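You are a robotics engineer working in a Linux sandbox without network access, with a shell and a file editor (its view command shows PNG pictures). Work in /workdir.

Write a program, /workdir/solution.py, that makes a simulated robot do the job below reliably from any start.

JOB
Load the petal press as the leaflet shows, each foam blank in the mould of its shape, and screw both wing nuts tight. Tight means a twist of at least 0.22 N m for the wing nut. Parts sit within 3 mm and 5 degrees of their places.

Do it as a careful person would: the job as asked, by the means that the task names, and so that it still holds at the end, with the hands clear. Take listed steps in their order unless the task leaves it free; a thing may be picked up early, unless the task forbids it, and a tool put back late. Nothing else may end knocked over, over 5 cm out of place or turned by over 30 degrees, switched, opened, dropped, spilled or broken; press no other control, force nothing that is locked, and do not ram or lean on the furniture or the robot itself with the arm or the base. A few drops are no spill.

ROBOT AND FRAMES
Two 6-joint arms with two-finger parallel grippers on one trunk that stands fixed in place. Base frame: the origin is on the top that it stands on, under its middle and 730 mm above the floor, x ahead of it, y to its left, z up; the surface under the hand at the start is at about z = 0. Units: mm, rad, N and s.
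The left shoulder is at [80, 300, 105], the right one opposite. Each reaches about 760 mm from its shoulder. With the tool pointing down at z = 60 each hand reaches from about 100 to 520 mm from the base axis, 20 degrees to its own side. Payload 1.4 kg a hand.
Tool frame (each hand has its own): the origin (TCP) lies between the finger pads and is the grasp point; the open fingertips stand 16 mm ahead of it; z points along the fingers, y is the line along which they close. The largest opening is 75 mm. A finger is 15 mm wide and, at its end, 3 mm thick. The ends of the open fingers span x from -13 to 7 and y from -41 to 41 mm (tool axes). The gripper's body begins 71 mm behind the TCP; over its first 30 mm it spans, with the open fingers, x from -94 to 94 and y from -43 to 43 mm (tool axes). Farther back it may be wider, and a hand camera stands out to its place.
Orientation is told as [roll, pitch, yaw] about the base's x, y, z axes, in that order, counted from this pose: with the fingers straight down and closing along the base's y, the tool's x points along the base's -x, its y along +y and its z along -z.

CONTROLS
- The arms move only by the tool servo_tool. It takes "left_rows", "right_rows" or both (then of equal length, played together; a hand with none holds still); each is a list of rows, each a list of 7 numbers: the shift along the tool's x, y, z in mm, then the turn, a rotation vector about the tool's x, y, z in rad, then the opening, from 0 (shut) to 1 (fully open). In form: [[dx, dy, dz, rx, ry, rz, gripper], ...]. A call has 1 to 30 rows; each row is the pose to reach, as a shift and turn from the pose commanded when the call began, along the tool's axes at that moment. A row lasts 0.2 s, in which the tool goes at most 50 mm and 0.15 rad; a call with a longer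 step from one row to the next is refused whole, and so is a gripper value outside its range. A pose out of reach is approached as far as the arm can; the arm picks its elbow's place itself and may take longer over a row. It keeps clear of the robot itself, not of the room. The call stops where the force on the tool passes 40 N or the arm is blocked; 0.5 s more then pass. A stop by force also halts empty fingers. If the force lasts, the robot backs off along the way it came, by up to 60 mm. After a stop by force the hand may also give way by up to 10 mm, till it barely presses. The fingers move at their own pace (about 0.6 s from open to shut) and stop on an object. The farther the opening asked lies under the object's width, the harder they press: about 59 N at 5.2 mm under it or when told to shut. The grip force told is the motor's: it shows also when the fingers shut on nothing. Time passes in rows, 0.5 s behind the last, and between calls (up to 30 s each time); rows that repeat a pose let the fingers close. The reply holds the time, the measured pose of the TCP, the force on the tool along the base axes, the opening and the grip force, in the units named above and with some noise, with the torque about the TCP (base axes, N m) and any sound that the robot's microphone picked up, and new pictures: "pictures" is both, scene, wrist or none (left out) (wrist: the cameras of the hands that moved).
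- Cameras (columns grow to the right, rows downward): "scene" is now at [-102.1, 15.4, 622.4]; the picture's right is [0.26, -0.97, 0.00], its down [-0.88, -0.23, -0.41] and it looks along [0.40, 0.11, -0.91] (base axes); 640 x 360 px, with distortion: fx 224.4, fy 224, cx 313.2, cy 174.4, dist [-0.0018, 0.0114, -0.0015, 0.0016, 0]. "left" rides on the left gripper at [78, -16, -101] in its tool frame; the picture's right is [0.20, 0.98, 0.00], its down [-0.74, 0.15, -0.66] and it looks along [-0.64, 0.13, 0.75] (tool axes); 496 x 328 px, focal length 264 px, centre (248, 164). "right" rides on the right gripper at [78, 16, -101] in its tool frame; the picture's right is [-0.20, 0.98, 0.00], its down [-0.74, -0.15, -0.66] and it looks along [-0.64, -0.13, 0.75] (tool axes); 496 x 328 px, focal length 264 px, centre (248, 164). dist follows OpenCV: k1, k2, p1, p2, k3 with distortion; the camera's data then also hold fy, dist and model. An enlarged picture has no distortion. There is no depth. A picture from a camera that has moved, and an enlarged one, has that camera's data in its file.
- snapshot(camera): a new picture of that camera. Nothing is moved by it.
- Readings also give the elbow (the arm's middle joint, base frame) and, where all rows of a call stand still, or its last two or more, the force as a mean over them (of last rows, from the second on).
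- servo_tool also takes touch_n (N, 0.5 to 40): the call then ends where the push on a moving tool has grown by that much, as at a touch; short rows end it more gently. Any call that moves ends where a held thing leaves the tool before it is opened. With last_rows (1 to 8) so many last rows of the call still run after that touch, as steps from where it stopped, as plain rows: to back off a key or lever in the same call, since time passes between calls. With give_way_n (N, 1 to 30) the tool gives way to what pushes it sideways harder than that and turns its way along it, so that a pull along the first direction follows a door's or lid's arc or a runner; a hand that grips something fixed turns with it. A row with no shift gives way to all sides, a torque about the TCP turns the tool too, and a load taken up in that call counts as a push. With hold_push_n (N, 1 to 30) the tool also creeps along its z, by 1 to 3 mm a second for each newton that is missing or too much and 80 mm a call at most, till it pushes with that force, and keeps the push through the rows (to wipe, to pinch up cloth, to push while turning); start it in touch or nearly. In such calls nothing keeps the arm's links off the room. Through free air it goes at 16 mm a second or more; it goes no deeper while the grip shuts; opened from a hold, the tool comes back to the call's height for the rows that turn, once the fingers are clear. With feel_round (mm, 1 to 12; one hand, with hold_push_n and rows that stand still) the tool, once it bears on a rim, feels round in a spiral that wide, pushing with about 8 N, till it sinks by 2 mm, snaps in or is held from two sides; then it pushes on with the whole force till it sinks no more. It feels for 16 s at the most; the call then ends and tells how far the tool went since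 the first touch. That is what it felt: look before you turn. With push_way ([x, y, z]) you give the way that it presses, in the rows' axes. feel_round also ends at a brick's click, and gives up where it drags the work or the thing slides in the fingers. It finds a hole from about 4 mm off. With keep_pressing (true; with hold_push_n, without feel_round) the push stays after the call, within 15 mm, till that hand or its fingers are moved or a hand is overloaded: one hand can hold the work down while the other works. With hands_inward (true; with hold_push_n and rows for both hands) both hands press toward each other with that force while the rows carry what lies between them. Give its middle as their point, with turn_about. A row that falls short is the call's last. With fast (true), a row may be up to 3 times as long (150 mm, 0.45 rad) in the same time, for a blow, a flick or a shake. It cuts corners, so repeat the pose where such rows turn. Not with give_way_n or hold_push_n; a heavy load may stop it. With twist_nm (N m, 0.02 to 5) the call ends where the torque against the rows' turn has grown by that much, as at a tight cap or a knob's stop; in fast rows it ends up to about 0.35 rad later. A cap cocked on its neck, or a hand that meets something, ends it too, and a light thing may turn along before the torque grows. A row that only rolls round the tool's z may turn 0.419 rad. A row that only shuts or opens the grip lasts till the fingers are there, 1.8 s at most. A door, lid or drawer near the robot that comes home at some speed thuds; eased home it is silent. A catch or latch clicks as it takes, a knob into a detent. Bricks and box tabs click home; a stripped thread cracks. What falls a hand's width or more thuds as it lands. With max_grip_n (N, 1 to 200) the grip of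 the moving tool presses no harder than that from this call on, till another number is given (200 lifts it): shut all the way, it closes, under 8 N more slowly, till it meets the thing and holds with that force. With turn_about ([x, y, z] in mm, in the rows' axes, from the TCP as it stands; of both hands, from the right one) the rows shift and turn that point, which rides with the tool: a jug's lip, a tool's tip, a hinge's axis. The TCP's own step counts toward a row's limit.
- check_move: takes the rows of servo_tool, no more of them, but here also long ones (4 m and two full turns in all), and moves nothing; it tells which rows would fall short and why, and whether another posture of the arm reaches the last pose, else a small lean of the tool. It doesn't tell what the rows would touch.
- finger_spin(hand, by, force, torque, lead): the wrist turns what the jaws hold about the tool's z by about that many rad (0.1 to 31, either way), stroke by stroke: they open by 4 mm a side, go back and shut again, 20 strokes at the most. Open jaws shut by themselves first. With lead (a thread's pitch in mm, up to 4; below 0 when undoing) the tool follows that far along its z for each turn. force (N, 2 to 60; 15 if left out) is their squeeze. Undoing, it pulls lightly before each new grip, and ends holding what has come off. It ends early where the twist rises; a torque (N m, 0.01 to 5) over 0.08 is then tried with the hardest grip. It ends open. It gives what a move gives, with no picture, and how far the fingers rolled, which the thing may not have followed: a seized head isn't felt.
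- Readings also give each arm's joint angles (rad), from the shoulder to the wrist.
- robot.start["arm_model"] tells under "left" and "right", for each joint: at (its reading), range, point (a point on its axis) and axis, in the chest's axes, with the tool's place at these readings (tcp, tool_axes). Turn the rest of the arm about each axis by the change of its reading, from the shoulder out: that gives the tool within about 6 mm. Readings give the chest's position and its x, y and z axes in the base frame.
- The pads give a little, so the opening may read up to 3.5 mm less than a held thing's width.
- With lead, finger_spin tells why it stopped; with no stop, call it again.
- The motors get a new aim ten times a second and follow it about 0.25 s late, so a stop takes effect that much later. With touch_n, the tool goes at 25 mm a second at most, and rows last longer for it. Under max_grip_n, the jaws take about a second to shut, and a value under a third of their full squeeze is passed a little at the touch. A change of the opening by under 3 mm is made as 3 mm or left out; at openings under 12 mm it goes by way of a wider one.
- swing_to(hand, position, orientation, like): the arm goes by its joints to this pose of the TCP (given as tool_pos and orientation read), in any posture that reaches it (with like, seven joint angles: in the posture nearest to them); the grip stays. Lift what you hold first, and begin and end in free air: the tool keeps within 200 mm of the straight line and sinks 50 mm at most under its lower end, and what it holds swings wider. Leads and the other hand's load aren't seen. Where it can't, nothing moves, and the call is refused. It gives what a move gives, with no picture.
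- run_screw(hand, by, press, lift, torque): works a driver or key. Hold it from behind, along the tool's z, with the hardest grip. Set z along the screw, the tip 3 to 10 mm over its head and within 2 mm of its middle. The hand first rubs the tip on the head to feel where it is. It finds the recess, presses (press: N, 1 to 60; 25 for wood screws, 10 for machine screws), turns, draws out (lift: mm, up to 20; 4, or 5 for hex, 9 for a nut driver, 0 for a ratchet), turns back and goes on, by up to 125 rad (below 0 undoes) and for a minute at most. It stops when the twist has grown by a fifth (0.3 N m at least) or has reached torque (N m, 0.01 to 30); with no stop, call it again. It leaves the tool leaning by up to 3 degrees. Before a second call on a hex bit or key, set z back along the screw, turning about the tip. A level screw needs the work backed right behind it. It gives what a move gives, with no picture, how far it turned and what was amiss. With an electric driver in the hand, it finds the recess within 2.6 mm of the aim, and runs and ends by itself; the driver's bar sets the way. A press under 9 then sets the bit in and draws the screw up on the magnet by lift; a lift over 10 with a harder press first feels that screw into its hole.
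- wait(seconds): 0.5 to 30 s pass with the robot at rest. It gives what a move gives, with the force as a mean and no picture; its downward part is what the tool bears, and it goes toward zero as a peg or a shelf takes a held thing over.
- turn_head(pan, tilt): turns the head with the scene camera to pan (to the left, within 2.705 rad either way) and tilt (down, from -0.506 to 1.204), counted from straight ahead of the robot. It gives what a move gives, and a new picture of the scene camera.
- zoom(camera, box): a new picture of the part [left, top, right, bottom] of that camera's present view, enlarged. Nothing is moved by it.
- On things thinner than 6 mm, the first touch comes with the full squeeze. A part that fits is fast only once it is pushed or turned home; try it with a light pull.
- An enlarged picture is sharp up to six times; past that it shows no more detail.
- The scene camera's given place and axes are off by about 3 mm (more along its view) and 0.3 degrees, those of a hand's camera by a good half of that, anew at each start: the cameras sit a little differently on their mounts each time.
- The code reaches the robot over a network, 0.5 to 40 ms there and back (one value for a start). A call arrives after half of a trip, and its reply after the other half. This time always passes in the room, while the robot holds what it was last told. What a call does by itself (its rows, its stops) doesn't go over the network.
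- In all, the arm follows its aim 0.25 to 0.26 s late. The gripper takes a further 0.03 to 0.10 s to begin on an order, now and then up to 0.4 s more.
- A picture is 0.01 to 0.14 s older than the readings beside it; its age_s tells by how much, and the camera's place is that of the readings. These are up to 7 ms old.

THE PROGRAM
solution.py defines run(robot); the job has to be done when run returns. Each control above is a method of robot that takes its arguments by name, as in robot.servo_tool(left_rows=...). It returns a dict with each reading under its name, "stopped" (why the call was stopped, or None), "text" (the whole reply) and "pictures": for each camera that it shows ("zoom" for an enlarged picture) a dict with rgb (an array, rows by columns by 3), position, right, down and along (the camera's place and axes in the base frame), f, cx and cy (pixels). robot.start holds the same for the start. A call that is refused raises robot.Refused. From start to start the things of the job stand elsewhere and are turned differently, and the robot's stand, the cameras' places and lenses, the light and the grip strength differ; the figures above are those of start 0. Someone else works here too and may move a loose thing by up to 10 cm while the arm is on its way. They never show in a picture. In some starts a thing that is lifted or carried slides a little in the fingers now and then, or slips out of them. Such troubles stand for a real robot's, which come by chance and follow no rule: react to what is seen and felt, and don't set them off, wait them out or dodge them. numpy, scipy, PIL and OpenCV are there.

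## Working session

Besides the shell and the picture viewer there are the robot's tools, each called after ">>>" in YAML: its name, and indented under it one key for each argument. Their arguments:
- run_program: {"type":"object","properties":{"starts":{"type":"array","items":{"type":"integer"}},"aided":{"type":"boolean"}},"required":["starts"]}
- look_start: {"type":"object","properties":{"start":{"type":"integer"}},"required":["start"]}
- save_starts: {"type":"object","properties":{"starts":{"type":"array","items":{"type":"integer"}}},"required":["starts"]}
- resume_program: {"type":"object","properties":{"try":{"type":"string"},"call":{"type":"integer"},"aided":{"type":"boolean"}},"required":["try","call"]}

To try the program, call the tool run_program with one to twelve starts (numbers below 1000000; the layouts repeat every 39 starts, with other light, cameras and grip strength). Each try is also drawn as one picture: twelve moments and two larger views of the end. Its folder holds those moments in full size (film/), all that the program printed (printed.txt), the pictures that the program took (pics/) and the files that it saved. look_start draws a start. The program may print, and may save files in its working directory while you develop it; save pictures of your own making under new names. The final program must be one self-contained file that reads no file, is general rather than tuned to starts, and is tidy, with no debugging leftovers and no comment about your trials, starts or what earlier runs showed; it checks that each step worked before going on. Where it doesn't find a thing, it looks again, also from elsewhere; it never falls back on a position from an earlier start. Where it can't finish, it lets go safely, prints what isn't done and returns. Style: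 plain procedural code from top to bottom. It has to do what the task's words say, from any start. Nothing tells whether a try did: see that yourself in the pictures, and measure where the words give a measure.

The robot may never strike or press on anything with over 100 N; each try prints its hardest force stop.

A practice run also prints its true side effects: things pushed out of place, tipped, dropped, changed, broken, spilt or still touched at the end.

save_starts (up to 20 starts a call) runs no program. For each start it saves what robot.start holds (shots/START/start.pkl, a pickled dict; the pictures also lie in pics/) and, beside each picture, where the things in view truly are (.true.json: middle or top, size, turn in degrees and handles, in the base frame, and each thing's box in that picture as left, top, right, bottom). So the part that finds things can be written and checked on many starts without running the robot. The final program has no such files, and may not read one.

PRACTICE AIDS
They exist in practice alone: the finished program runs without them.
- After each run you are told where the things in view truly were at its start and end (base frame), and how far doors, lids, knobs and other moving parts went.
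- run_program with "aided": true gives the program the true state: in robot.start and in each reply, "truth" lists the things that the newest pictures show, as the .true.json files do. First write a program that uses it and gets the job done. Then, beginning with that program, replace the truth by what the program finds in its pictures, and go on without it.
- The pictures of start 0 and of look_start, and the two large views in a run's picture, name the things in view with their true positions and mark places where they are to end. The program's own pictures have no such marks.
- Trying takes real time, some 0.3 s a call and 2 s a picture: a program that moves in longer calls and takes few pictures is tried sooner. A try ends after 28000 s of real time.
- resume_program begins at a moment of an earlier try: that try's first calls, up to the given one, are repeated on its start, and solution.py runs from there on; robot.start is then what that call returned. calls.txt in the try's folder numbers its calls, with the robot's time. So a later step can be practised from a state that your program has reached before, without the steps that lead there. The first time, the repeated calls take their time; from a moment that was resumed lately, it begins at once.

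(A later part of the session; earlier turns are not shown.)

View /workdir/pics/a.png

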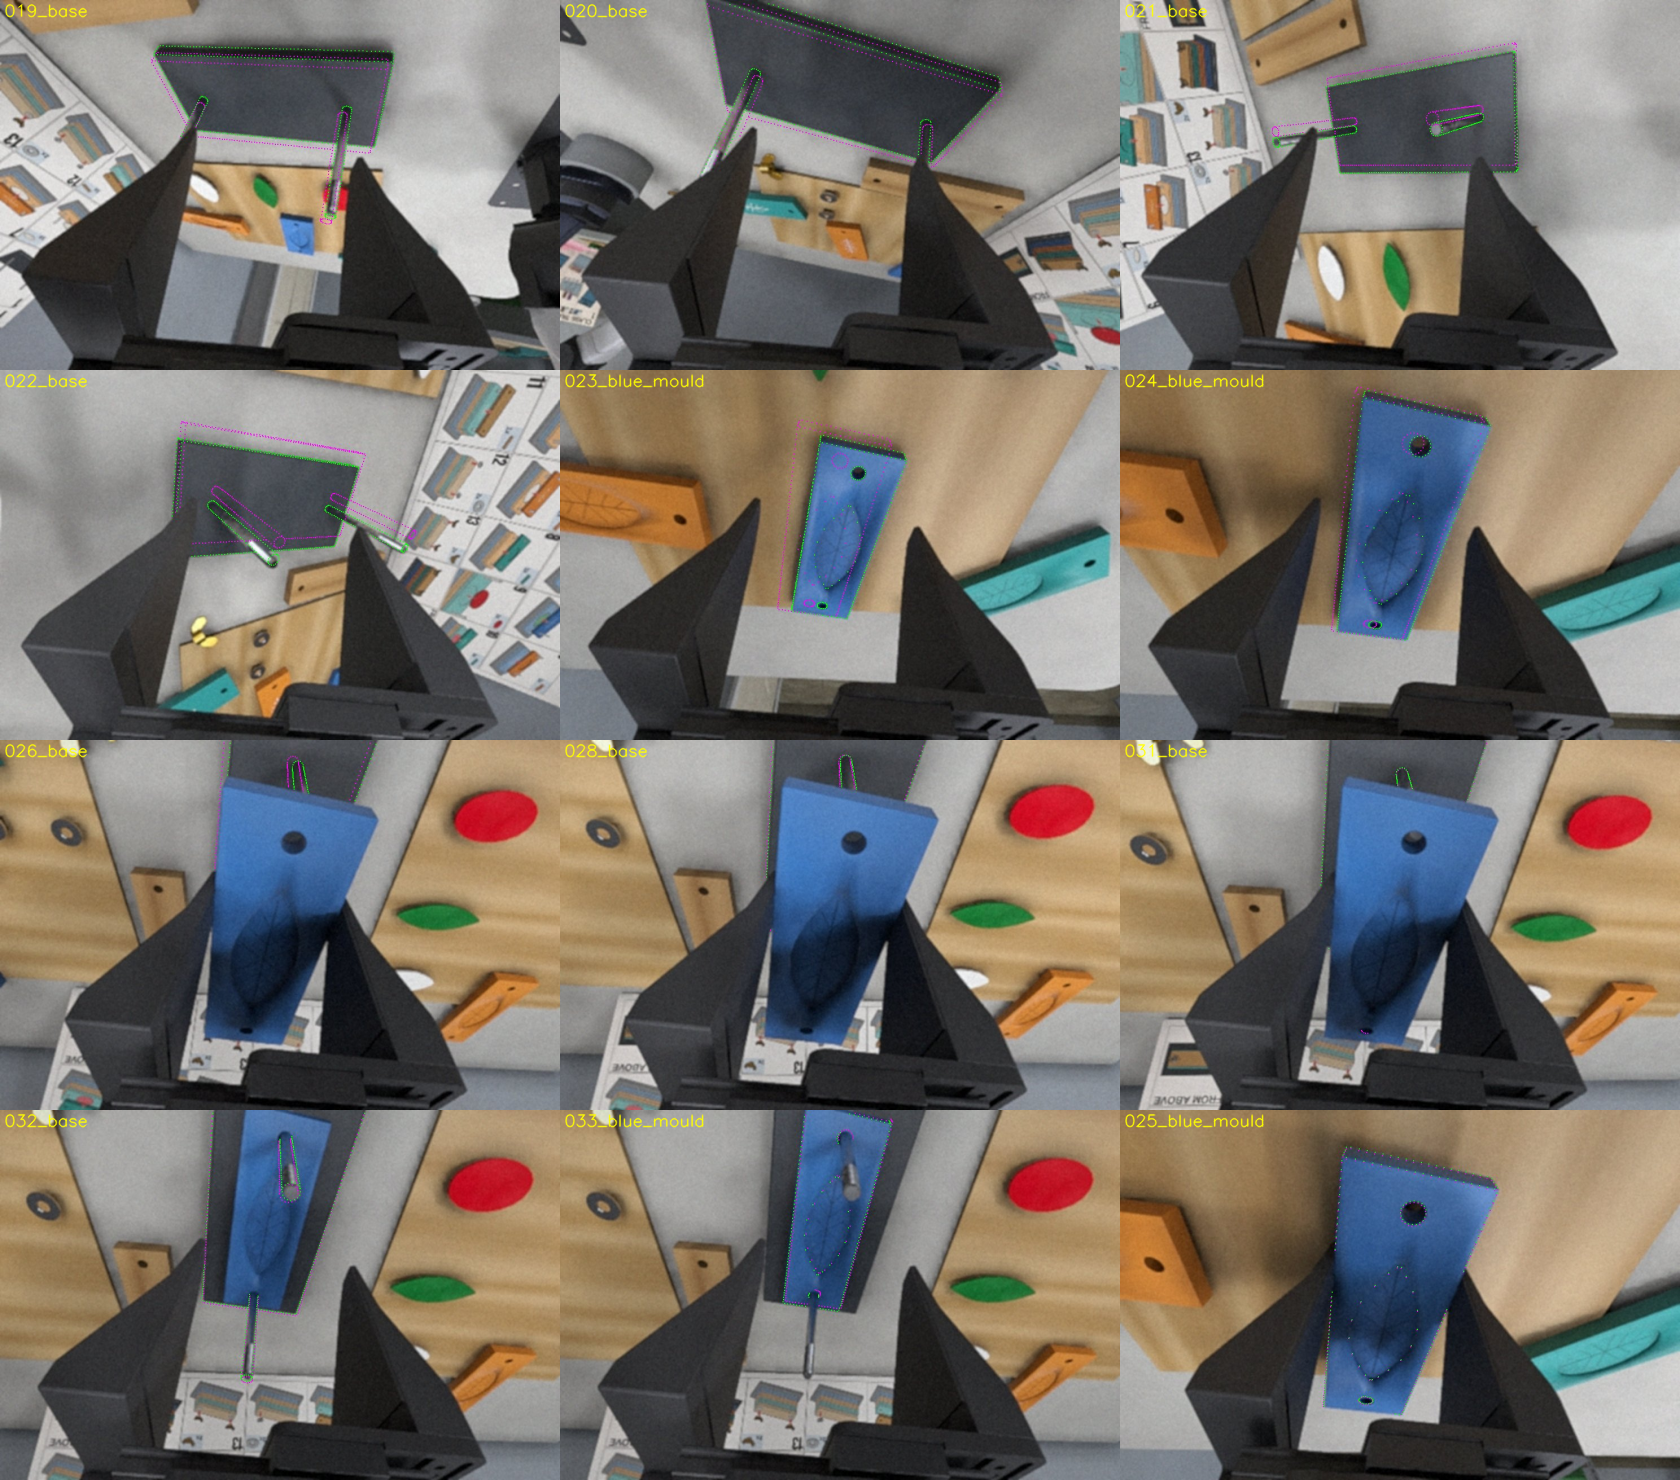

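```bash
cd /workdir && ls && wc -l src/*.py dev/*.py && cat src/1_geometry.py src/2_models.py
```

```text
__pycache__
build.sh
dev
mont.py
old
pics
runs
shots
solution.py
src
start0
  143 src/1_geometry.py
  119 src/2_models.py
  144 src/3_filter.py
  205 src/4_vision.py
  212 src/5_motion.py
  155 src/7_handling.py
   52 src/8_job.py
  113 dev/debug.py
   20 dev/e1.py
   19 dev/e2.py
   15 dev/e3.py
   29 dev/e4.py
   23 dev/e5.py
   10 dev/fits.py
   13 dev/lint.py
    5 dev/load.py
   11 dev/plot.py
    8 dev/sub.py
 1296 total
"""Loads the petal press in the leaflet's order and screws both wing nuts tight.

The head camera surveys the table, and the hand cameras measure each thing before it is taken and each
place before something is put there. Every picture is fitted with a wire model of the thing. One Kalman
filter turns these fits into the poses of the things and the errors of the arms and cameras.

Units: mm, rad, N. A pose is a 4 x 4 matrix. A thing's frame lies in the middle of its underside, with x
along its length and z up.
"""
from functools import lru_cache
from itertools import product
from types import SimpleNamespace

import cv2
import numpy as np
from scipy.linalg import block_diag
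from scipy.spatial import ConvexHull
from scipy.spatial.transform import Rotation

DEG = np.pi / 180
HANDS = ("left", "right")
S = SimpleNamespace()  # all that the program knows of the robot and the table


# ---------------------------------------------------------------- poses and solids

def pose(place=(0, 0, 0), turn=(0, 0, 0)):
    T = np.eye(4)
    T[:3, :3] = cv2.Rodrigues(np.asarray(turn, float))[0]
    T[:3, 3] = place
    return T


def frame(place, *axes):
    T = pose(place)
    T[:3, :3] = np.transpose(axes)
    return T


def shift(x=0, y=0, z=0):
    return pose((x, y, z))


def turn(x=0, y=0, z=0):
    return pose(turn=(x, y, z))


def inv(T):
    return frame(-T[:3, 3] @ T[:3, :3], *T[:3, :3])


def apply(T, points):
    return np.asarray(points, float) @ T[:3, :3].T + T[:3, 3]


def nudge(T, d):
    """T after a shift and turn d along its own axes."""
    return T @ pose(d[:3], d[3:])


def between(A, B):
    """The shift and turn along A's axes that lead from A to B."""
    D = inv(A) @ B
    return np.r_[D[:3, 3], Rotation.from_matrix(D[:3, :3]).as_rotvec()]


def heading(T):
    return np.arctan2(T[1, 0], T[0, 0])


def norm(v):
    return np.linalg.norm(v, axis=-1)


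def oval(a, b, power=1.0, corners=20):
    t = np.arange(corners) * 2 * np.pi / corners
    return np.c_[a * np.cos(t), b * np.sign(np.sin(t)) * np.abs(np.sin(t)) ** power]


def solid(corners, spacing=3.0):
    """A convex body: its planes, and points along its edges with the tangent and the two faces' normals."""
    corners = np.array(list(corners), float)
    hull = ConvexHull(corners)
    edges = []
    for face, (triangle, neighbours) in enumerate(zip(hull.simplices, hull.neighbors)):
        for k, other in enumerate(neighbours):
            n1, n2 = hull.equations[face, :3], hull.equations[other, :3]
            if other > face and n1 @ n2 < 0.9999:
                a, b = corners[np.delete(triangle, k)]
                count = max(1, round(norm(b - a) / spacing))
                edges += [[*(a + (b - a) * (i + 0.5) / count), *((b - a) / norm(b - a)), *n1, *n2]
                          for i in range(count)]
    return SimpleNamespace(planes=np.unique(hull.equations.round(6), axis=0), edges=np.array(edges), corners=corners)


def box(xs, ys, zs, spacing=3.0):
    return solid(product(xs, ys, zs), spacing)


def prism(outline, z0, z1, spacing=3.0):
    return solid([(x, y, z) for x, y in outline for z in (z0, z1)], spacing)


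def rim(outline, z):
    """Edge points round a hole in a level face."""
    along = np.roll(outline, -1, axis=0) - outline
    tx, ty = (along / norm(along)[:, None]).T
    zero = np.zeros(len(outline))
    return np.c_[outline + along / 2, zero + z, tx, ty, zero, zero, zero, zero + 1, -ty, tx, zero]


def shape(solids, rims=()):
    edges = np.vstack([s.edges for s in solids] + list(rims))
    points = np.vstack([s.corners for s in solids] + [edges[:, :3]])
    return SimpleNamespace(solids=solids, edges=edges, points=points, radius=norm(points).max())


def outside(body, points):
    """How far each point lies outside a shape, at the least."""
    return np.min([(points @ s.planes[:, :3].T + s.planes[:, 3]).max(axis=1) for s in body.solids], axis=0)


def gap(a, A, b, B):
    """The distance between shape a at pose A and shape b at pose B."""
    D = inv(A) @ B
    if norm(D[:3, 3]) > a.radius + b.radius + 30:
        return 30.0
    return min(outside(a, apply(D, b.points)).min(), outside(b, apply(inv(D), a.points)).min())


def hidden(body, eye, points, margin):
    """Which points the shape, grown by margin, hides from the eye (all in the shape's frame)."""
    result = np.zeros(len(points), bool)
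    for s in body.solids:
        a = s.planes[:, :3] @ eye + s.planes[:, 3] - margin
        b = points @ s.planes[:, :3].T + s.planes[:, 3] - margin
        t = a / np.where(a == b, 1e-9, a - b)
        enter = np.where((a > 0) & (b <= 0), t, 0).max(axis=1, initial=0)
        leave = np.where((a <= 0) & (b > 0), t, 1).min(axis=1, initial=1)
        result |= ~((a > 0) & (b > 0)).any(axis=1) & (enter < leave)
    return result


# ---------------------------------------------------------------- the kit

LAYERS = (("blue", "leaf"), ("orange", "lily"), ("teal", "tulip"))  # the leaflet's moulds and blanks, bottom up
BLANKS = {"leaf": (44.5, 17.0, 2.0), "lily": (40.5, 19.5, 1.37), "tulip": (32.5, 21.0, 0.95)}
STUD_X, STUD_R, STUD_TOP = 70.0, 4.0, 118.0
PLATE_H, BAR_H, BLANK_H, WASHER_H = 12.0, 14.0, 3.0, 2.0
HUB_R, HUB_H, NUT_H = 8.5, 12.0, 22.0
WING = ((8, 3.4), (13.8, 4.8), (19.7, 13.8), (18.6, 20.3), (16.2, 22), (12.5, 22), (10.8, 20.3), (7, 11.5))
TIGHT = 0.22


def plate_shape(width, height, rims=()):
    holes = [rim(oval(4.9, 4.9) + (x, 0), height) for x in (-STUD_X, STUD_X)]
    return shape([box((-85, 85), (-width / 2, width / 2), (0, height))], holes + list(rims))


def kit_shapes():
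    studs = [prism(oval(STUD_R, STUD_R, corners=16) + (x, 0), PLATE_H, STUD_TOP) for x in (-STUD_X, STUD_X)]
    wings = [solid([(side * r, y, z) for r, z in WING for y in (-1.8, 1.8)], 1.5) for side in (-1, 1)]
    shapes = {"base": shape([box((-100, 100), (-50, 50), (0, PLATE_H))] + studs), "bar": plate_shape(48, BAR_H)}
    for colour, blank in LAYERS:
        a, b, power = BLANKS[blank]
        shapes[colour + " mould"] = plate_shape(56, PLATE_H, [rim(oval(a + 1, b + 1, power), PLATE_H)])
        shapes[colour + " cover"] = plate_shape(56, PLATE_H)
        shapes[blank] = shape([prism(oval(a, b, power), 0, BLANK_H)])
    for k in "12":
        shapes["washer " + k] = shape([prism(oval(12, 12, corners=36), 0, WASHER_H)], [rim(oval(4.7, 4.7), WASHER_H)])
        shapes["nut " + k] = shape([prism(oval(HUB_R, HUB_R), 0, HUB_H, 1.5)] + wings)
    return shapes


SHAPES = kit_shapes()


# ---------------------------------------------------------------- the robot

# Joints, the same way round for both arms: base yaw, shoulder, elbow and wrist pitch, wrist yaw, roll.
ARM_FOOT = {"left": np.array([60.0, 300.0, 0.0]), "right": np.array([60.0, -300.0, 0.0])}
SHOULDER_OUT, SHOULDER_UP, UPPER_ARM, WRIST_LINK = 20.1, 104.9, 264.0, 74.0
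FOREARM, FOREARM_BEND = np.hypot(245.0, 60.0), np.arctan2(60.0, 245.0)
WRIST_IN_TOOL = np.array([-44.0, 0.0, -166.3])
JOINT_LOW = np.array([-2.55, -1.536, 0.035, -1.536, -1.536, -2.059])
JOINT_HIGH = np.array([2.55, 2.059, 3.054, 1.536, 1.536, 2.059])
FULL_OPENING, FINGERTIP = 75.0, 14.0
FINGER = ((13.4, -5.3, -0.3, 2.5), (-13.15, -30.0, 0.8, 7.2), (-56.0, -61.5, 2.5, 25.1))  # z, rear x, inner, outer y
MOUNT = {hand: shift(77.6, 16.1 * side, -101.2) @ turn(z=0.204 * side) @ turn(y=-0.7163) @ turn(z=np.pi / 2)
         for hand, side in zip(HANDS, (-1, 1))}  # the hand cameras in the tool frames
HAND_BODY = shape([box((-94, 8), (-48, 48), (-101, -64), 8)])
DOWN = turn(y=np.pi)  # the tool pointing straight down


@lru_cache(maxsize=None)
def finger_shape(opening, spacing=3.0):
    levels = [[(x, opening / 2 + y, z) for x in (rear, 6.5) for y in (inner, outer)] for z, rear, inner, outer in FINGER]
    fingers = shape([solid(np.array(a + b) * (1, side, 1), spacing) for a, b in zip(levels, levels[1:]) for side in (-1, 1)])
    fingers.edges = fingers.edges[(np.abs(fingers.edges[:, 5]) > 0.1) | (fingers.edges[:, 2] > 0)]  # not the seams
    return fingers


@lru_cache(maxsize=None)
def hand_shape(hand, opening):
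    """Fingers, body, wrist motor and camera, for keeping clear of things."""
    y = MOUNT[hand][1, 3]
    parts = [*HAND_BODY.solids, box((-80, -8), (-36, 36), (-205, -101), 12),
             box((58, 96), (y - 19, y + 19), (-122, -82), 8), box((0, 70), (y - 14, y + 14), (-135, -100), 12)]
    return shape(finger_shape(opening, 5.0).solids + parts)


def arm_points(hand, q):
    """Shoulder, elbow, wrist pitch joint and wrist centre."""
    out, up = np.array([np.cos(q[0]), np.sin(q[0]), 0]), np.array([0, 0, 1.0])
    points = [ARM_FOOT[hand] + SHOULDER_OUT * out + SHOULDER_UP * up]
    for length, angle in ((UPPER_ARM, q[1]), (FOREARM, q[1] + q[2] - FOREARM_BEND), (WRIST_LINK, q[1] + q[2] + q[3])):
        points.append(points[-1] + length * (np.sin(angle) * out + np.cos(angle) * up))
    return np.array(points)


def arm_shape(hand, q):
    """The arm's pillar and links in the base frame."""
    joints = np.vstack([ARM_FOOT[hand], arm_points(hand, q)])
    ball = np.array([c for c in product((-1, 0, 1), repeat=3) if any(c)])
    ball = ball / norm(ball)[:, None]
    return shape([solid(np.vstack([a + r * ball, b + r * ball]), 40)
                  for a, b, r in zip(joints, joints[1:], (55, 55, 50, 50))])


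def forward(hand, q):
    T = turn(z=q[0]) @ turn(y=q[1] + q[2] + q[3]) @ turn(x=-q[4]) @ turn(z=q[5])
    T[:3, 3] = arm_points(hand, q)[-1] - T[:3, :3] @ WRIST_IN_TOOL
    return T


def backward(hand, T):
    """The joint angles for a tool pose; the arm is stretched out where the pose is too far away."""
    wrist = apply(T, WRIST_IN_TOOL) - ARM_FOOT[hand]
    yaw = np.arctan2(wrist[1], wrist[0])
    M = turn(z=-yaw) @ T
    pitch = np.arctan2(M[0, 2], M[2, 2]) % (2 * np.pi)
    out = np.hypot(*wrist[:2]) - SHOULDER_OUT - WRIST_LINK * np.sin(pitch)
    up = wrist[2] - SHOULDER_UP - WRIST_LINK * np.cos(pitch)
    bend = np.arccos(np.clip((out ** 2 + up ** 2 - UPPER_ARM ** 2 - FOREARM ** 2) / (2 * UPPER_ARM * FOREARM), -1, 1))
    shoulder = np.arctan2(out, up) - np.arctan2(FOREARM * np.sin(bend), UPPER_ARM + FOREARM * np.cos(bend))
    elbow = bend + FOREARM_BEND
    return np.array([yaw, shoulder, elbow, pitch - shoulder - elbow, np.arcsin(np.clip(M[1, 2], -1, 1)),
                     np.arctan2(M[1, 0], M[1, 1])])


def joint_room(q):
    """How far the joints are from their limits, and the arm from being stretched out or over its own foot."""
    out = (arm_points("left", np.r_[0, q[1:]])[-1] - ARM_FOOT["left"])[0]
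    return min((q - JOINT_LOW).min(), (JOINT_HIGH - q).min(), q[2] - FOREARM_BEND - 0.35, (out - 70) / 300)


def read_pose(reply, hand):
    T = pose(reply[hand + "_tool_pos"])
    T[:3, :3] = Rotation.from_euler("xyz", reply[hand + "_orientation"]).as_matrix() @ DOWN[:3, :3]
    return T
```

```bash
cd /workdir && cat src/3_filter.py src/4_vision.py
```

```text
# ---------------------------------------------------------------- the filter

# A joint's true angle differs from its reading by its zero, by its backlash and sag, and by a rest, its play.
BACKLASH = np.array([0.15, 0.04, 0.02, 0.045, 0.07, 0.03]) * DEG
SAG = np.array([0.0, 0.1, 0.15, 0.25, 0.25, 0.25]) * DEG
PLAY = np.array([0.09, 0.09, 0.09, 0.13, 0.11, 0.15]) * DEG


def spread(x, y, z, roll, pitch, yaw):
    """Standard deviations of a pose, from mm and degrees."""
    return np.array([x, y, z, roll * DEG, pitch * DEG, yaw * DEG])


def reset_state(key, sigma):
    """Starts an estimate anew: zero, with these standard deviations and no ties to the others."""
    if key not in S.slot:
        S.slot[key] = np.arange(len(sigma)) + len(S.x)
        S.x, S.P = np.r_[S.x, np.zeros(len(sigma))], block_diag(S.P, np.eye(len(sigma)))
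    k = S.slot[key]
    S.x[k] = S.P[k, :] = S.P[:, k] = 0
    S.P[k, k] = np.square(sigma)


def start_filter():
    S.slot, S.x, S.P, S.things, S.pedestals = {}, np.zeros(0), np.zeros((0, 0)), {}, []
    reset_state("head", spread(3, 3, 7, 0.35, 0.35, 0.35))
    for hand in HANDS:
        reset_state(hand + " zeros", np.full(6, 1.8 * DEG))
        reset_state(hand + " sag", np.array([0.01, 0.25, 0.3, 0.2, 0.15, 0.2]) * DEG)
        reset_state(hand + " backlash", BACKLASH / 2)
        reset_state(hand + " play", PLAY)
        reset_state(hand + " mount", spread(1.5, 1.5, 3, 0.25, 0.25, 0.25))


def joint_errors(hand, q, x):
    """What the true joint angles have beyond the read ones."""
    zeros, sag, backlash, play = (x[S.slot[hand + key]] for key in (" zeros", " sag", " backlash", " play"))
    pitch = q[1] + q[2] + q[3]
    wrist = np.sin(pitch) * np.cos(q[4])
    elbow = np.sin(q[1] + q[2] - FOREARM_BEND) + 0.4 * wrist
    roll = np.sin(pitch) * np.sin(q[5]) - np.cos(pitch) * np.sin(q[4]) * np.cos(q[5])
    load = np.r_[0, 1.3 * np.sin(q[1]) + elbow, elbow, np.tanh([wrist / 0.3, np.cos(pitch) * np.sin(q[4]) / 0.25, roll / 0.5])]
    return zeros + (SAG + sag) * load - (BACKLASH + backlash) * S.arms[hand].slack + play


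def tool_at(hand, q, x=None):
    return forward(hand, q + joint_errors(hand, q, S.x if x is None else x))


def tool_pose(hand, x=None):
    return tool_at(hand, S.arms[hand].q, x)


def joints_for(hand, T):
    """The joint readings at which the tool truly stands at T."""
    q = backward(hand, T)
    return q - joint_errors(hand, q - joint_errors(hand, q, S.x), S.x)


def thing_pose(name, x=None):
    x = S.x if x is None else x
    thing = S.things[name]
    T = nudge(thing.anchor, x[S.slot[name]])
    return tool_pose(thing.hand, x) @ T if thing.hand else T


def eye_pose(view, x=None):
    x = S.x if x is None else x
    if view.camera == "scene":
        return nudge(view.given, x[S.slot["head"]])
    return nudge(tool_pose(view.camera, x) @ MOUNT[view.camera], x[S.slot[view.camera + " mount"]])


def jacobian(function, *owners):
    """The derivative of function(x) by the states of these things, hands or the head."""
    hands = [S.things[name].hand for name in owners if name in S.things]
    keys = [key for key in S.slot if key in owners or key.split()[0] in set(HANDS) & {*owners, *hands}]
    here = function(S.x)
    J = np.zeros((len(here), len(S.x)))
    for i in np.concatenate([S.slot[key] for key in keys]):
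        x = S.x.copy()
        x[i] += 1e-5
        J[:, i] = (function(x) - here) / 1e-5
    return J


def pose_jacobian(function, *owners):
    here = function(S.x)
    return jacobian(lambda x: between(here, function(x)), *owners)


def update(J, information, pull, floor=0):
    """A Kalman update by a measurement of J x, given as its information and information times residual."""
    gain = S.P @ J.T @ np.linalg.inv(np.eye(len(J)) + information @ (J @ S.P @ J.T + floor))
    S.x = S.x + gain @ pull
    S.P = S.P - gain @ information @ J @ S.P
    S.P = (S.P + S.P.T) / 2


def insist(residual, sigma, *owners):
    """Tells the filter that residual(x) is zero within sigma."""
    information = np.diag(1 / np.square(sigma))
    update(jacobian(residual, *owners), information, -information @ residual(S.x))


def loosen(key, sigma):
    S.P[S.slot[key], S.slot[key]] += np.square(sigma)


def set_thing(name, T, sigma):
    S.things[name] = SimpleNamespace(anchor=T, hand=None)
    reset_state(name, sigma)


def attach(name, hand):
    """From now on the thing moves with this hand, or with the table if hand is None."""
    def local(x):
        return inv(tool_pose(hand, x)) @ thing_pose(name, x) if hand else thing_pose(name, x)

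    F = np.eye(len(S.x))
    F[S.slot[name]] = pose_jacobian(local, name, hand)
    S.things[name] = SimpleNamespace(anchor=local(S.x), hand=hand)
    S.x[S.slot[name]] = 0
    S.P = F @ S.P @ F.T


def held_pose(name):
    """A held thing's pose in the tool frame."""
    return nudge(S.things[name].anchor, S.x[S.slot[name]])


def note_joints(hand, q):
    """Takes new joint readings; a joint that has moved has a new play."""
    arm = S.arms[hand]
    kept = np.exp(-np.abs(q - arm.q) / 0.08)
    k = S.slot[hand + " play"]
    S.x[k] *= kept
    S.P[k, :] *= kept[:, None]
    S.P[:, k] *= kept
    loosen(hand + " play", PLAY * np.sqrt(1 - kept ** 2))
    arm.slack = np.clip(arm.slack + (q - arm.q) / (0.15 * DEG), -1, 1)
    arm.q = q


# ---------------------------------------------------------------- fitting models to pictures

NO_FIT = SimpleNamespace(quality=0.0, merit=-np.inf)


def as_view(camera, picture):
    given = frame(picture["position"], picture["right"], picture["down"], picture["along"])
    given[:3, :3] = Rotation.from_matrix(given[:3, :3]).as_matrix()
    return SimpleNamespace(camera=camera, given=given, rgb=picture["rgb"], f=picture["f"], blurred={},
                           centre=np.array([picture["cx"], picture["cy"]]), size=np.array(picture["rgb"].shape[1::-1]))


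def project(view, points):
    """Pixels of points in the camera's frame."""
    return view.centre + view.f * points[..., :2] / np.maximum(points[..., 2:], 1)


def in_picture(view, pixels, margin=3):
    return ((pixels > margin) & (pixels < view.size - margin)).all(axis=-1)


def snapshot(hand):
    return as_view(hand, S.robot.snapshot(camera=hand)["pictures"][hand])


def zoom(camera, points):
    """An enlarged picture that holds these points of the base frame, or None if they are out of view."""
    lens = S.lenses[camera]
    pixels = project(lens, apply(inv(eye_pose(lens)), points))
    if not in_picture(lens, pixels.mean(axis=0), -10):
        return None
    low, high = pixels.min(axis=0), pixels.max(axis=0)
    half = lens.size / 2 * np.clip(((high - low + 8) / lens.size).max(), 1 / 6, 1)
    middle = np.clip((low + high) / 2, half, lens.size - half)
    corners = [int(v) for v in (*np.ceil(middle - half), *np.floor(middle + half))]
    return as_view(camera, S.robot.zoom(camera=camera, box=corners)["pictures"]["zoom"])


def blurred(view, sigma):
    if sigma not in view.blurred:
        view.blurred[sigma] = cv2.GaussianBlur(view.rgb.astype(np.float32), (0, 0), sigma)
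    return view.blurred[sigma]


def sample(image, pixels):
    grid = (pixels - 0.5).astype(np.float32).reshape(len(pixels), -1, 2)
    values = cv2.remap(image, grid[..., 0], grid[..., 1], cv2.INTER_LINEAR, borderMode=cv2.BORDER_REPLICATE)
    return values.reshape(pixels.shape[:-1] + image.shape[2:])


def blockers_for(view, name):
    """The shapes that may hide a thing, each with its pose in the camera's frame."""
    found = [(SHAPES[other], thing_pose(other)) for other in S.things if other != name]
    for hand in HANDS:
        opening = round(S.arms[hand].opening)
        if hand != view.camera:
            found += [(hand_shape(hand, opening), tool_pose(hand)), (arm_shape(hand, S.arms[hand].q), np.eye(4))]
        else:
            found += [(HAND_BODY, tool_pose(hand))] + [(finger_shape(opening), tool_pose(hand))] * (name != "fingers")
    back = inv(eye_pose(view))
    return [(body, back @ T) for body, T in found]


def visible_edges(view, body, Z, blockers):
    """The edge points of a shape at pose Z in the camera's frame that show, and whether each is on its outline."""
    eye, E = inv(Z)[:3, 3], body.edges
    facing = [((eye - E[:, :3]) * E[:, k:k + 3]).sum(axis=1) > 0 for k in (6, 9)]
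    on_outline = facing[0] != facing[1]
    sharp = (E[:, 6:9] * E[:, 9:12]).sum(axis=1) < 0.5
    k = np.flatnonzero((on_outline | facing[0] & sharp) & (apply(Z, E[:, :3])[:, 2] > 20))
    k = k[in_picture(view, project(view, apply(Z, E[k, :3])))]
    k = k[~hidden(body, eye, E[k, :3], -0.3)]
    for other, B in blockers:
        k = k[~hidden(other, inv(B)[:3, 3], apply(inv(B) @ Z, E[k, :3]), 0.3)]
    return E[k], on_outline[k]


def edge_pixels(view, edges, Z):
    """The pixels of edge points, their outward normals in the picture, and how the pixels move with the pose."""
    points = apply(Z, edges[:, :3])
    pixels = project(view, points)
    lens = np.zeros((len(points), 2, 3))
    lens[:, 0, 0] = lens[:, 1, 1] = 1
    lens[:, :, 2] = -points[:, :2] / points[:, 2:]
    G = lens @ Z[:3, :3] * (view.f / points[:, 2])[:, None, None]
    tangent = np.einsum("nij,nj->ni", G, edges[:, 3:6])
    normal = tangent[:, ::-1] * (1, -1) / np.maximum(norm(tangent), 1e-9)[:, None]
    outward = np.einsum("ni,nij,nj->n", normal, G, edges[:, 6:9] + edges[:, 9:12])
    return pixels, normal * np.where(outward < 0, -1, 1)[:, None], np.concatenate([G, np.cross(edges[:, None, :3], G)], 2)


def nearest_edges(view, pixels, normals, reach):
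    """How far along each normal the likeliest edge lies, and how clear it is (0 to 1)."""
    steps = np.arange(-np.ceil(reach) - 1.5, np.ceil(reach) + 1.6, 0.5)
    line = pixels[:, None] + steps[:, None] * normals[:, None]
    aside = normals[:, None, ::-1] * (1, -1)
    colours = sum(sample(blurred(view, 0.7), line + k * aside) for k in (-1, 0, 1)) / 3
    slope, steps = norm(colours[:, 2:] - colours[:, :-2]), steps[2:-2]
    before, here, after = slope[:, :-2], slope[:, 1:-1], slope[:, 2:]
    likely = ((here >= before) & (here > after) & (here > 2)) * np.sqrt(here) * np.exp(-(steps / reach) ** 2)
    best = np.arange(len(pixels)), likely.argmax(axis=1)
    a, b, c = before[best], here[best], after[best]
    offsets = steps[best[1]] + 0.25 * np.clip((a - c) / np.minimum(a - 2 * b + c, -1e-6), -1, 1)
    return offsets, (likely[best] > 0) * b ** 2 / (b ** 2 + 36)


def edge_maps(view, sigma):
    """For eight directions of the normal, how clear an edge there is near each pixel."""
    dx, dy = (cv2.Sobel(blurred(view, 1.0), cv2.CV_32F, *order) / 8 for order in ((1, 0), (0, 1)))
    slopes = [norm(dx * np.cos(a) + dy * np.sin(a)) for a in np.arange(8) * np.pi / 8]
    clear = [np.maximum(slopes[k] - slopes[k - 4], 0) ** 2 for k in range(8)]
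    size = np.ones((2 * round(sigma) + 1,) * 2)
    return np.array([cv2.GaussianBlur(cv2.dilate(c / (c + 40), size), (0, 0), sigma) for c in clear])


def likely_starts(view, edges, weights, Z, prior):
    """Changes of the pose Z, drawn from the prior, that lay the edges on edges of the picture."""
    pixels, normals, G = edge_pixels(view, edges, Z)
    doubt = np.median(np.sqrt(np.einsum("nij,jk,nik->n", G, prior, G)))
    starts = np.zeros((1, 6))
    if doubt < 2:
        return starts
    few = slice(None, None, 1 + len(edges) // 160)
    bins = np.round(np.arctan2(normals[few, 1], normals[few, 0]) * 8 / np.pi).astype(int) % 8
    root, random = np.linalg.cholesky(prior), np.random.default_rng(0)
    for width in (1.3, 0.4, 0.15):
        draws = np.vstack([starts, (starts[:, None] + width * random.normal(size=(len(starts), 3000 // len(starts), 6)))
                          .reshape(-1, 6)])
        moved = pixels[few] + np.einsum("nij,mj->mni", G[few], draws @ root.T)
        u, v = np.moveaxis(np.clip(moved, 0, view.size - 1).astype(int), -1, 0)
        maps = edge_maps(view, np.clip(doubt * width / 8, 0.7, 4))
        scores = maps[bins, v, u] @ weights[few] / weights[few].sum() - 0.004 * (draws ** 2).sum(axis=1)
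        chosen = []
        while len(chosen) < (20 if width > 0.2 else 5) and scores.max() > -1:
            chosen.append(scores.argmax())
            scores[np.abs(moved[:, ::8] - moved[chosen[-1], ::8]).max(axis=(1, 2)) < 2 + doubt * width / 4] = -1
        starts = draws[chosen]
    return np.vstack([np.zeros(6), starts @ root.T])


def refine(view, body, Z, prior, blockers, d):
    """Fits the edges from the change d of the pose Z on; blur may swell or shrink the outline a little."""
    stiffness = block_diag(np.linalg.inv(prior), 1 / 0.35 ** 2)
    for reach in (6, 4, 3, 2, 1.5, 1.5):
        if reach in (6, 2):
            edges, on_outline = visible_edges(view, body, nudge(Z, d), blockers)
            if len(edges) < 8:
                return NO_FIT
            weights = np.where(on_outline, 1, 0.5)
        pixels, normals, G = edge_pixels(view, edges, nudge(Z, d))
        offsets, clear = nearest_edges(view, pixels, normals, reach)
        J, change = np.c_[np.einsum("ni,nij->nj", normals, G), on_outline], np.zeros(7)
        for scale in np.geomspace(reach, max(0.6, reach / 4), 5):
            w = 0.5 * weights * clear / (1 + ((offsets - J @ change) / scale) ** 2) ** 2
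            H = (J.T * w) @ J
            change = np.linalg.solve(H + stiffness, (J.T * w) @ offsets - stiffness[:, :6] @ d)
        d = between(Z, nudge(nudge(Z, d), change[:6]))
    quality = np.average(clear / (1 + (offsets - J @ change) ** 4), weights=weights)
    information = H[:6, :6] - np.outer(H[6, :6], H[6, :6]) / (H[6, 6] + stiffness[6, 6])
    return SimpleNamespace(d=d, information=information, pull=(stiffness[:6, :6] + information) @ d, quality=quality,
                           count=len(edges),  #D
                           merit=quality - 0.004 * d @ stiffness[:6, :6] @ d)


def fit(view, body, Z, prior, blockers):
    edges, on_outline = visible_edges(view, body, Z, blockers)
    if len(edges) < 8:
        return NO_FIT
    starts = likely_starts(view, edges, np.where(on_outline, 1, 0.5), Z, prior)
    return max((refine(view, body, Z, prior, blockers, d) for d in starts), key=lambda f: f.merit)


def observe(view, name, least=0.55):
    """Fits a thing, or the camera's own fingers, in a picture just taken, and learns from it if it is there."""
    if view is None:
        return False
    if name == "fingers":
        body, target = finger_shape(S.arms[view.camera].opening), lambda x: tool_pose(view.camera, x)
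    else:
        body, target = SHAPES[name], lambda x: thing_pose(name, x)

    def relative(x):
        return inv(eye_pose(view, x)) @ target(x)

    J = pose_jacobian(relative, name, "head" if view.camera == "scene" else view.camera)
    floor = np.diag(spread(0.25, 0.25, 0.3, 0.15, 0.15, 0.1) ** 2)
    Z, prior, blockers = relative(S.x), J @ S.P @ J.T + floor, blockers_for(view, name)
    found = fit(view, body, Z, prior, blockers)
    if found.quality < 0.72 and name != "fingers":
        wider = fit(view, body, Z, 4 * prior + np.diag(spread(4, 4, 1, 0.5, 0.5, 2.5) ** 2), blockers)
        found = wider if wider.quality > found.quality + 0.1 else found
    if found.quality < least:
        debug_fit(view, name, body, Z, found, 0)  #D
        return False
    d = np.linalg.solve(np.linalg.inv(prior) + found.information, found.pull)
    surprise = d @ np.linalg.solve(prior, d)
    debug_fit(view, name, body, Z, found, surprise)  #D
    if surprise > 20 and view.camera != "scene":
        loosen(view.camera + " play", 2 * PLAY)
    if surprise > 50 and name != "fingers":
        loosen(name, np.abs(found.d) * ((1, 1, 0, 0, 0, 1) if name == "base" else 1))
    update(J, found.information, found.pull, floor)
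    return True
```

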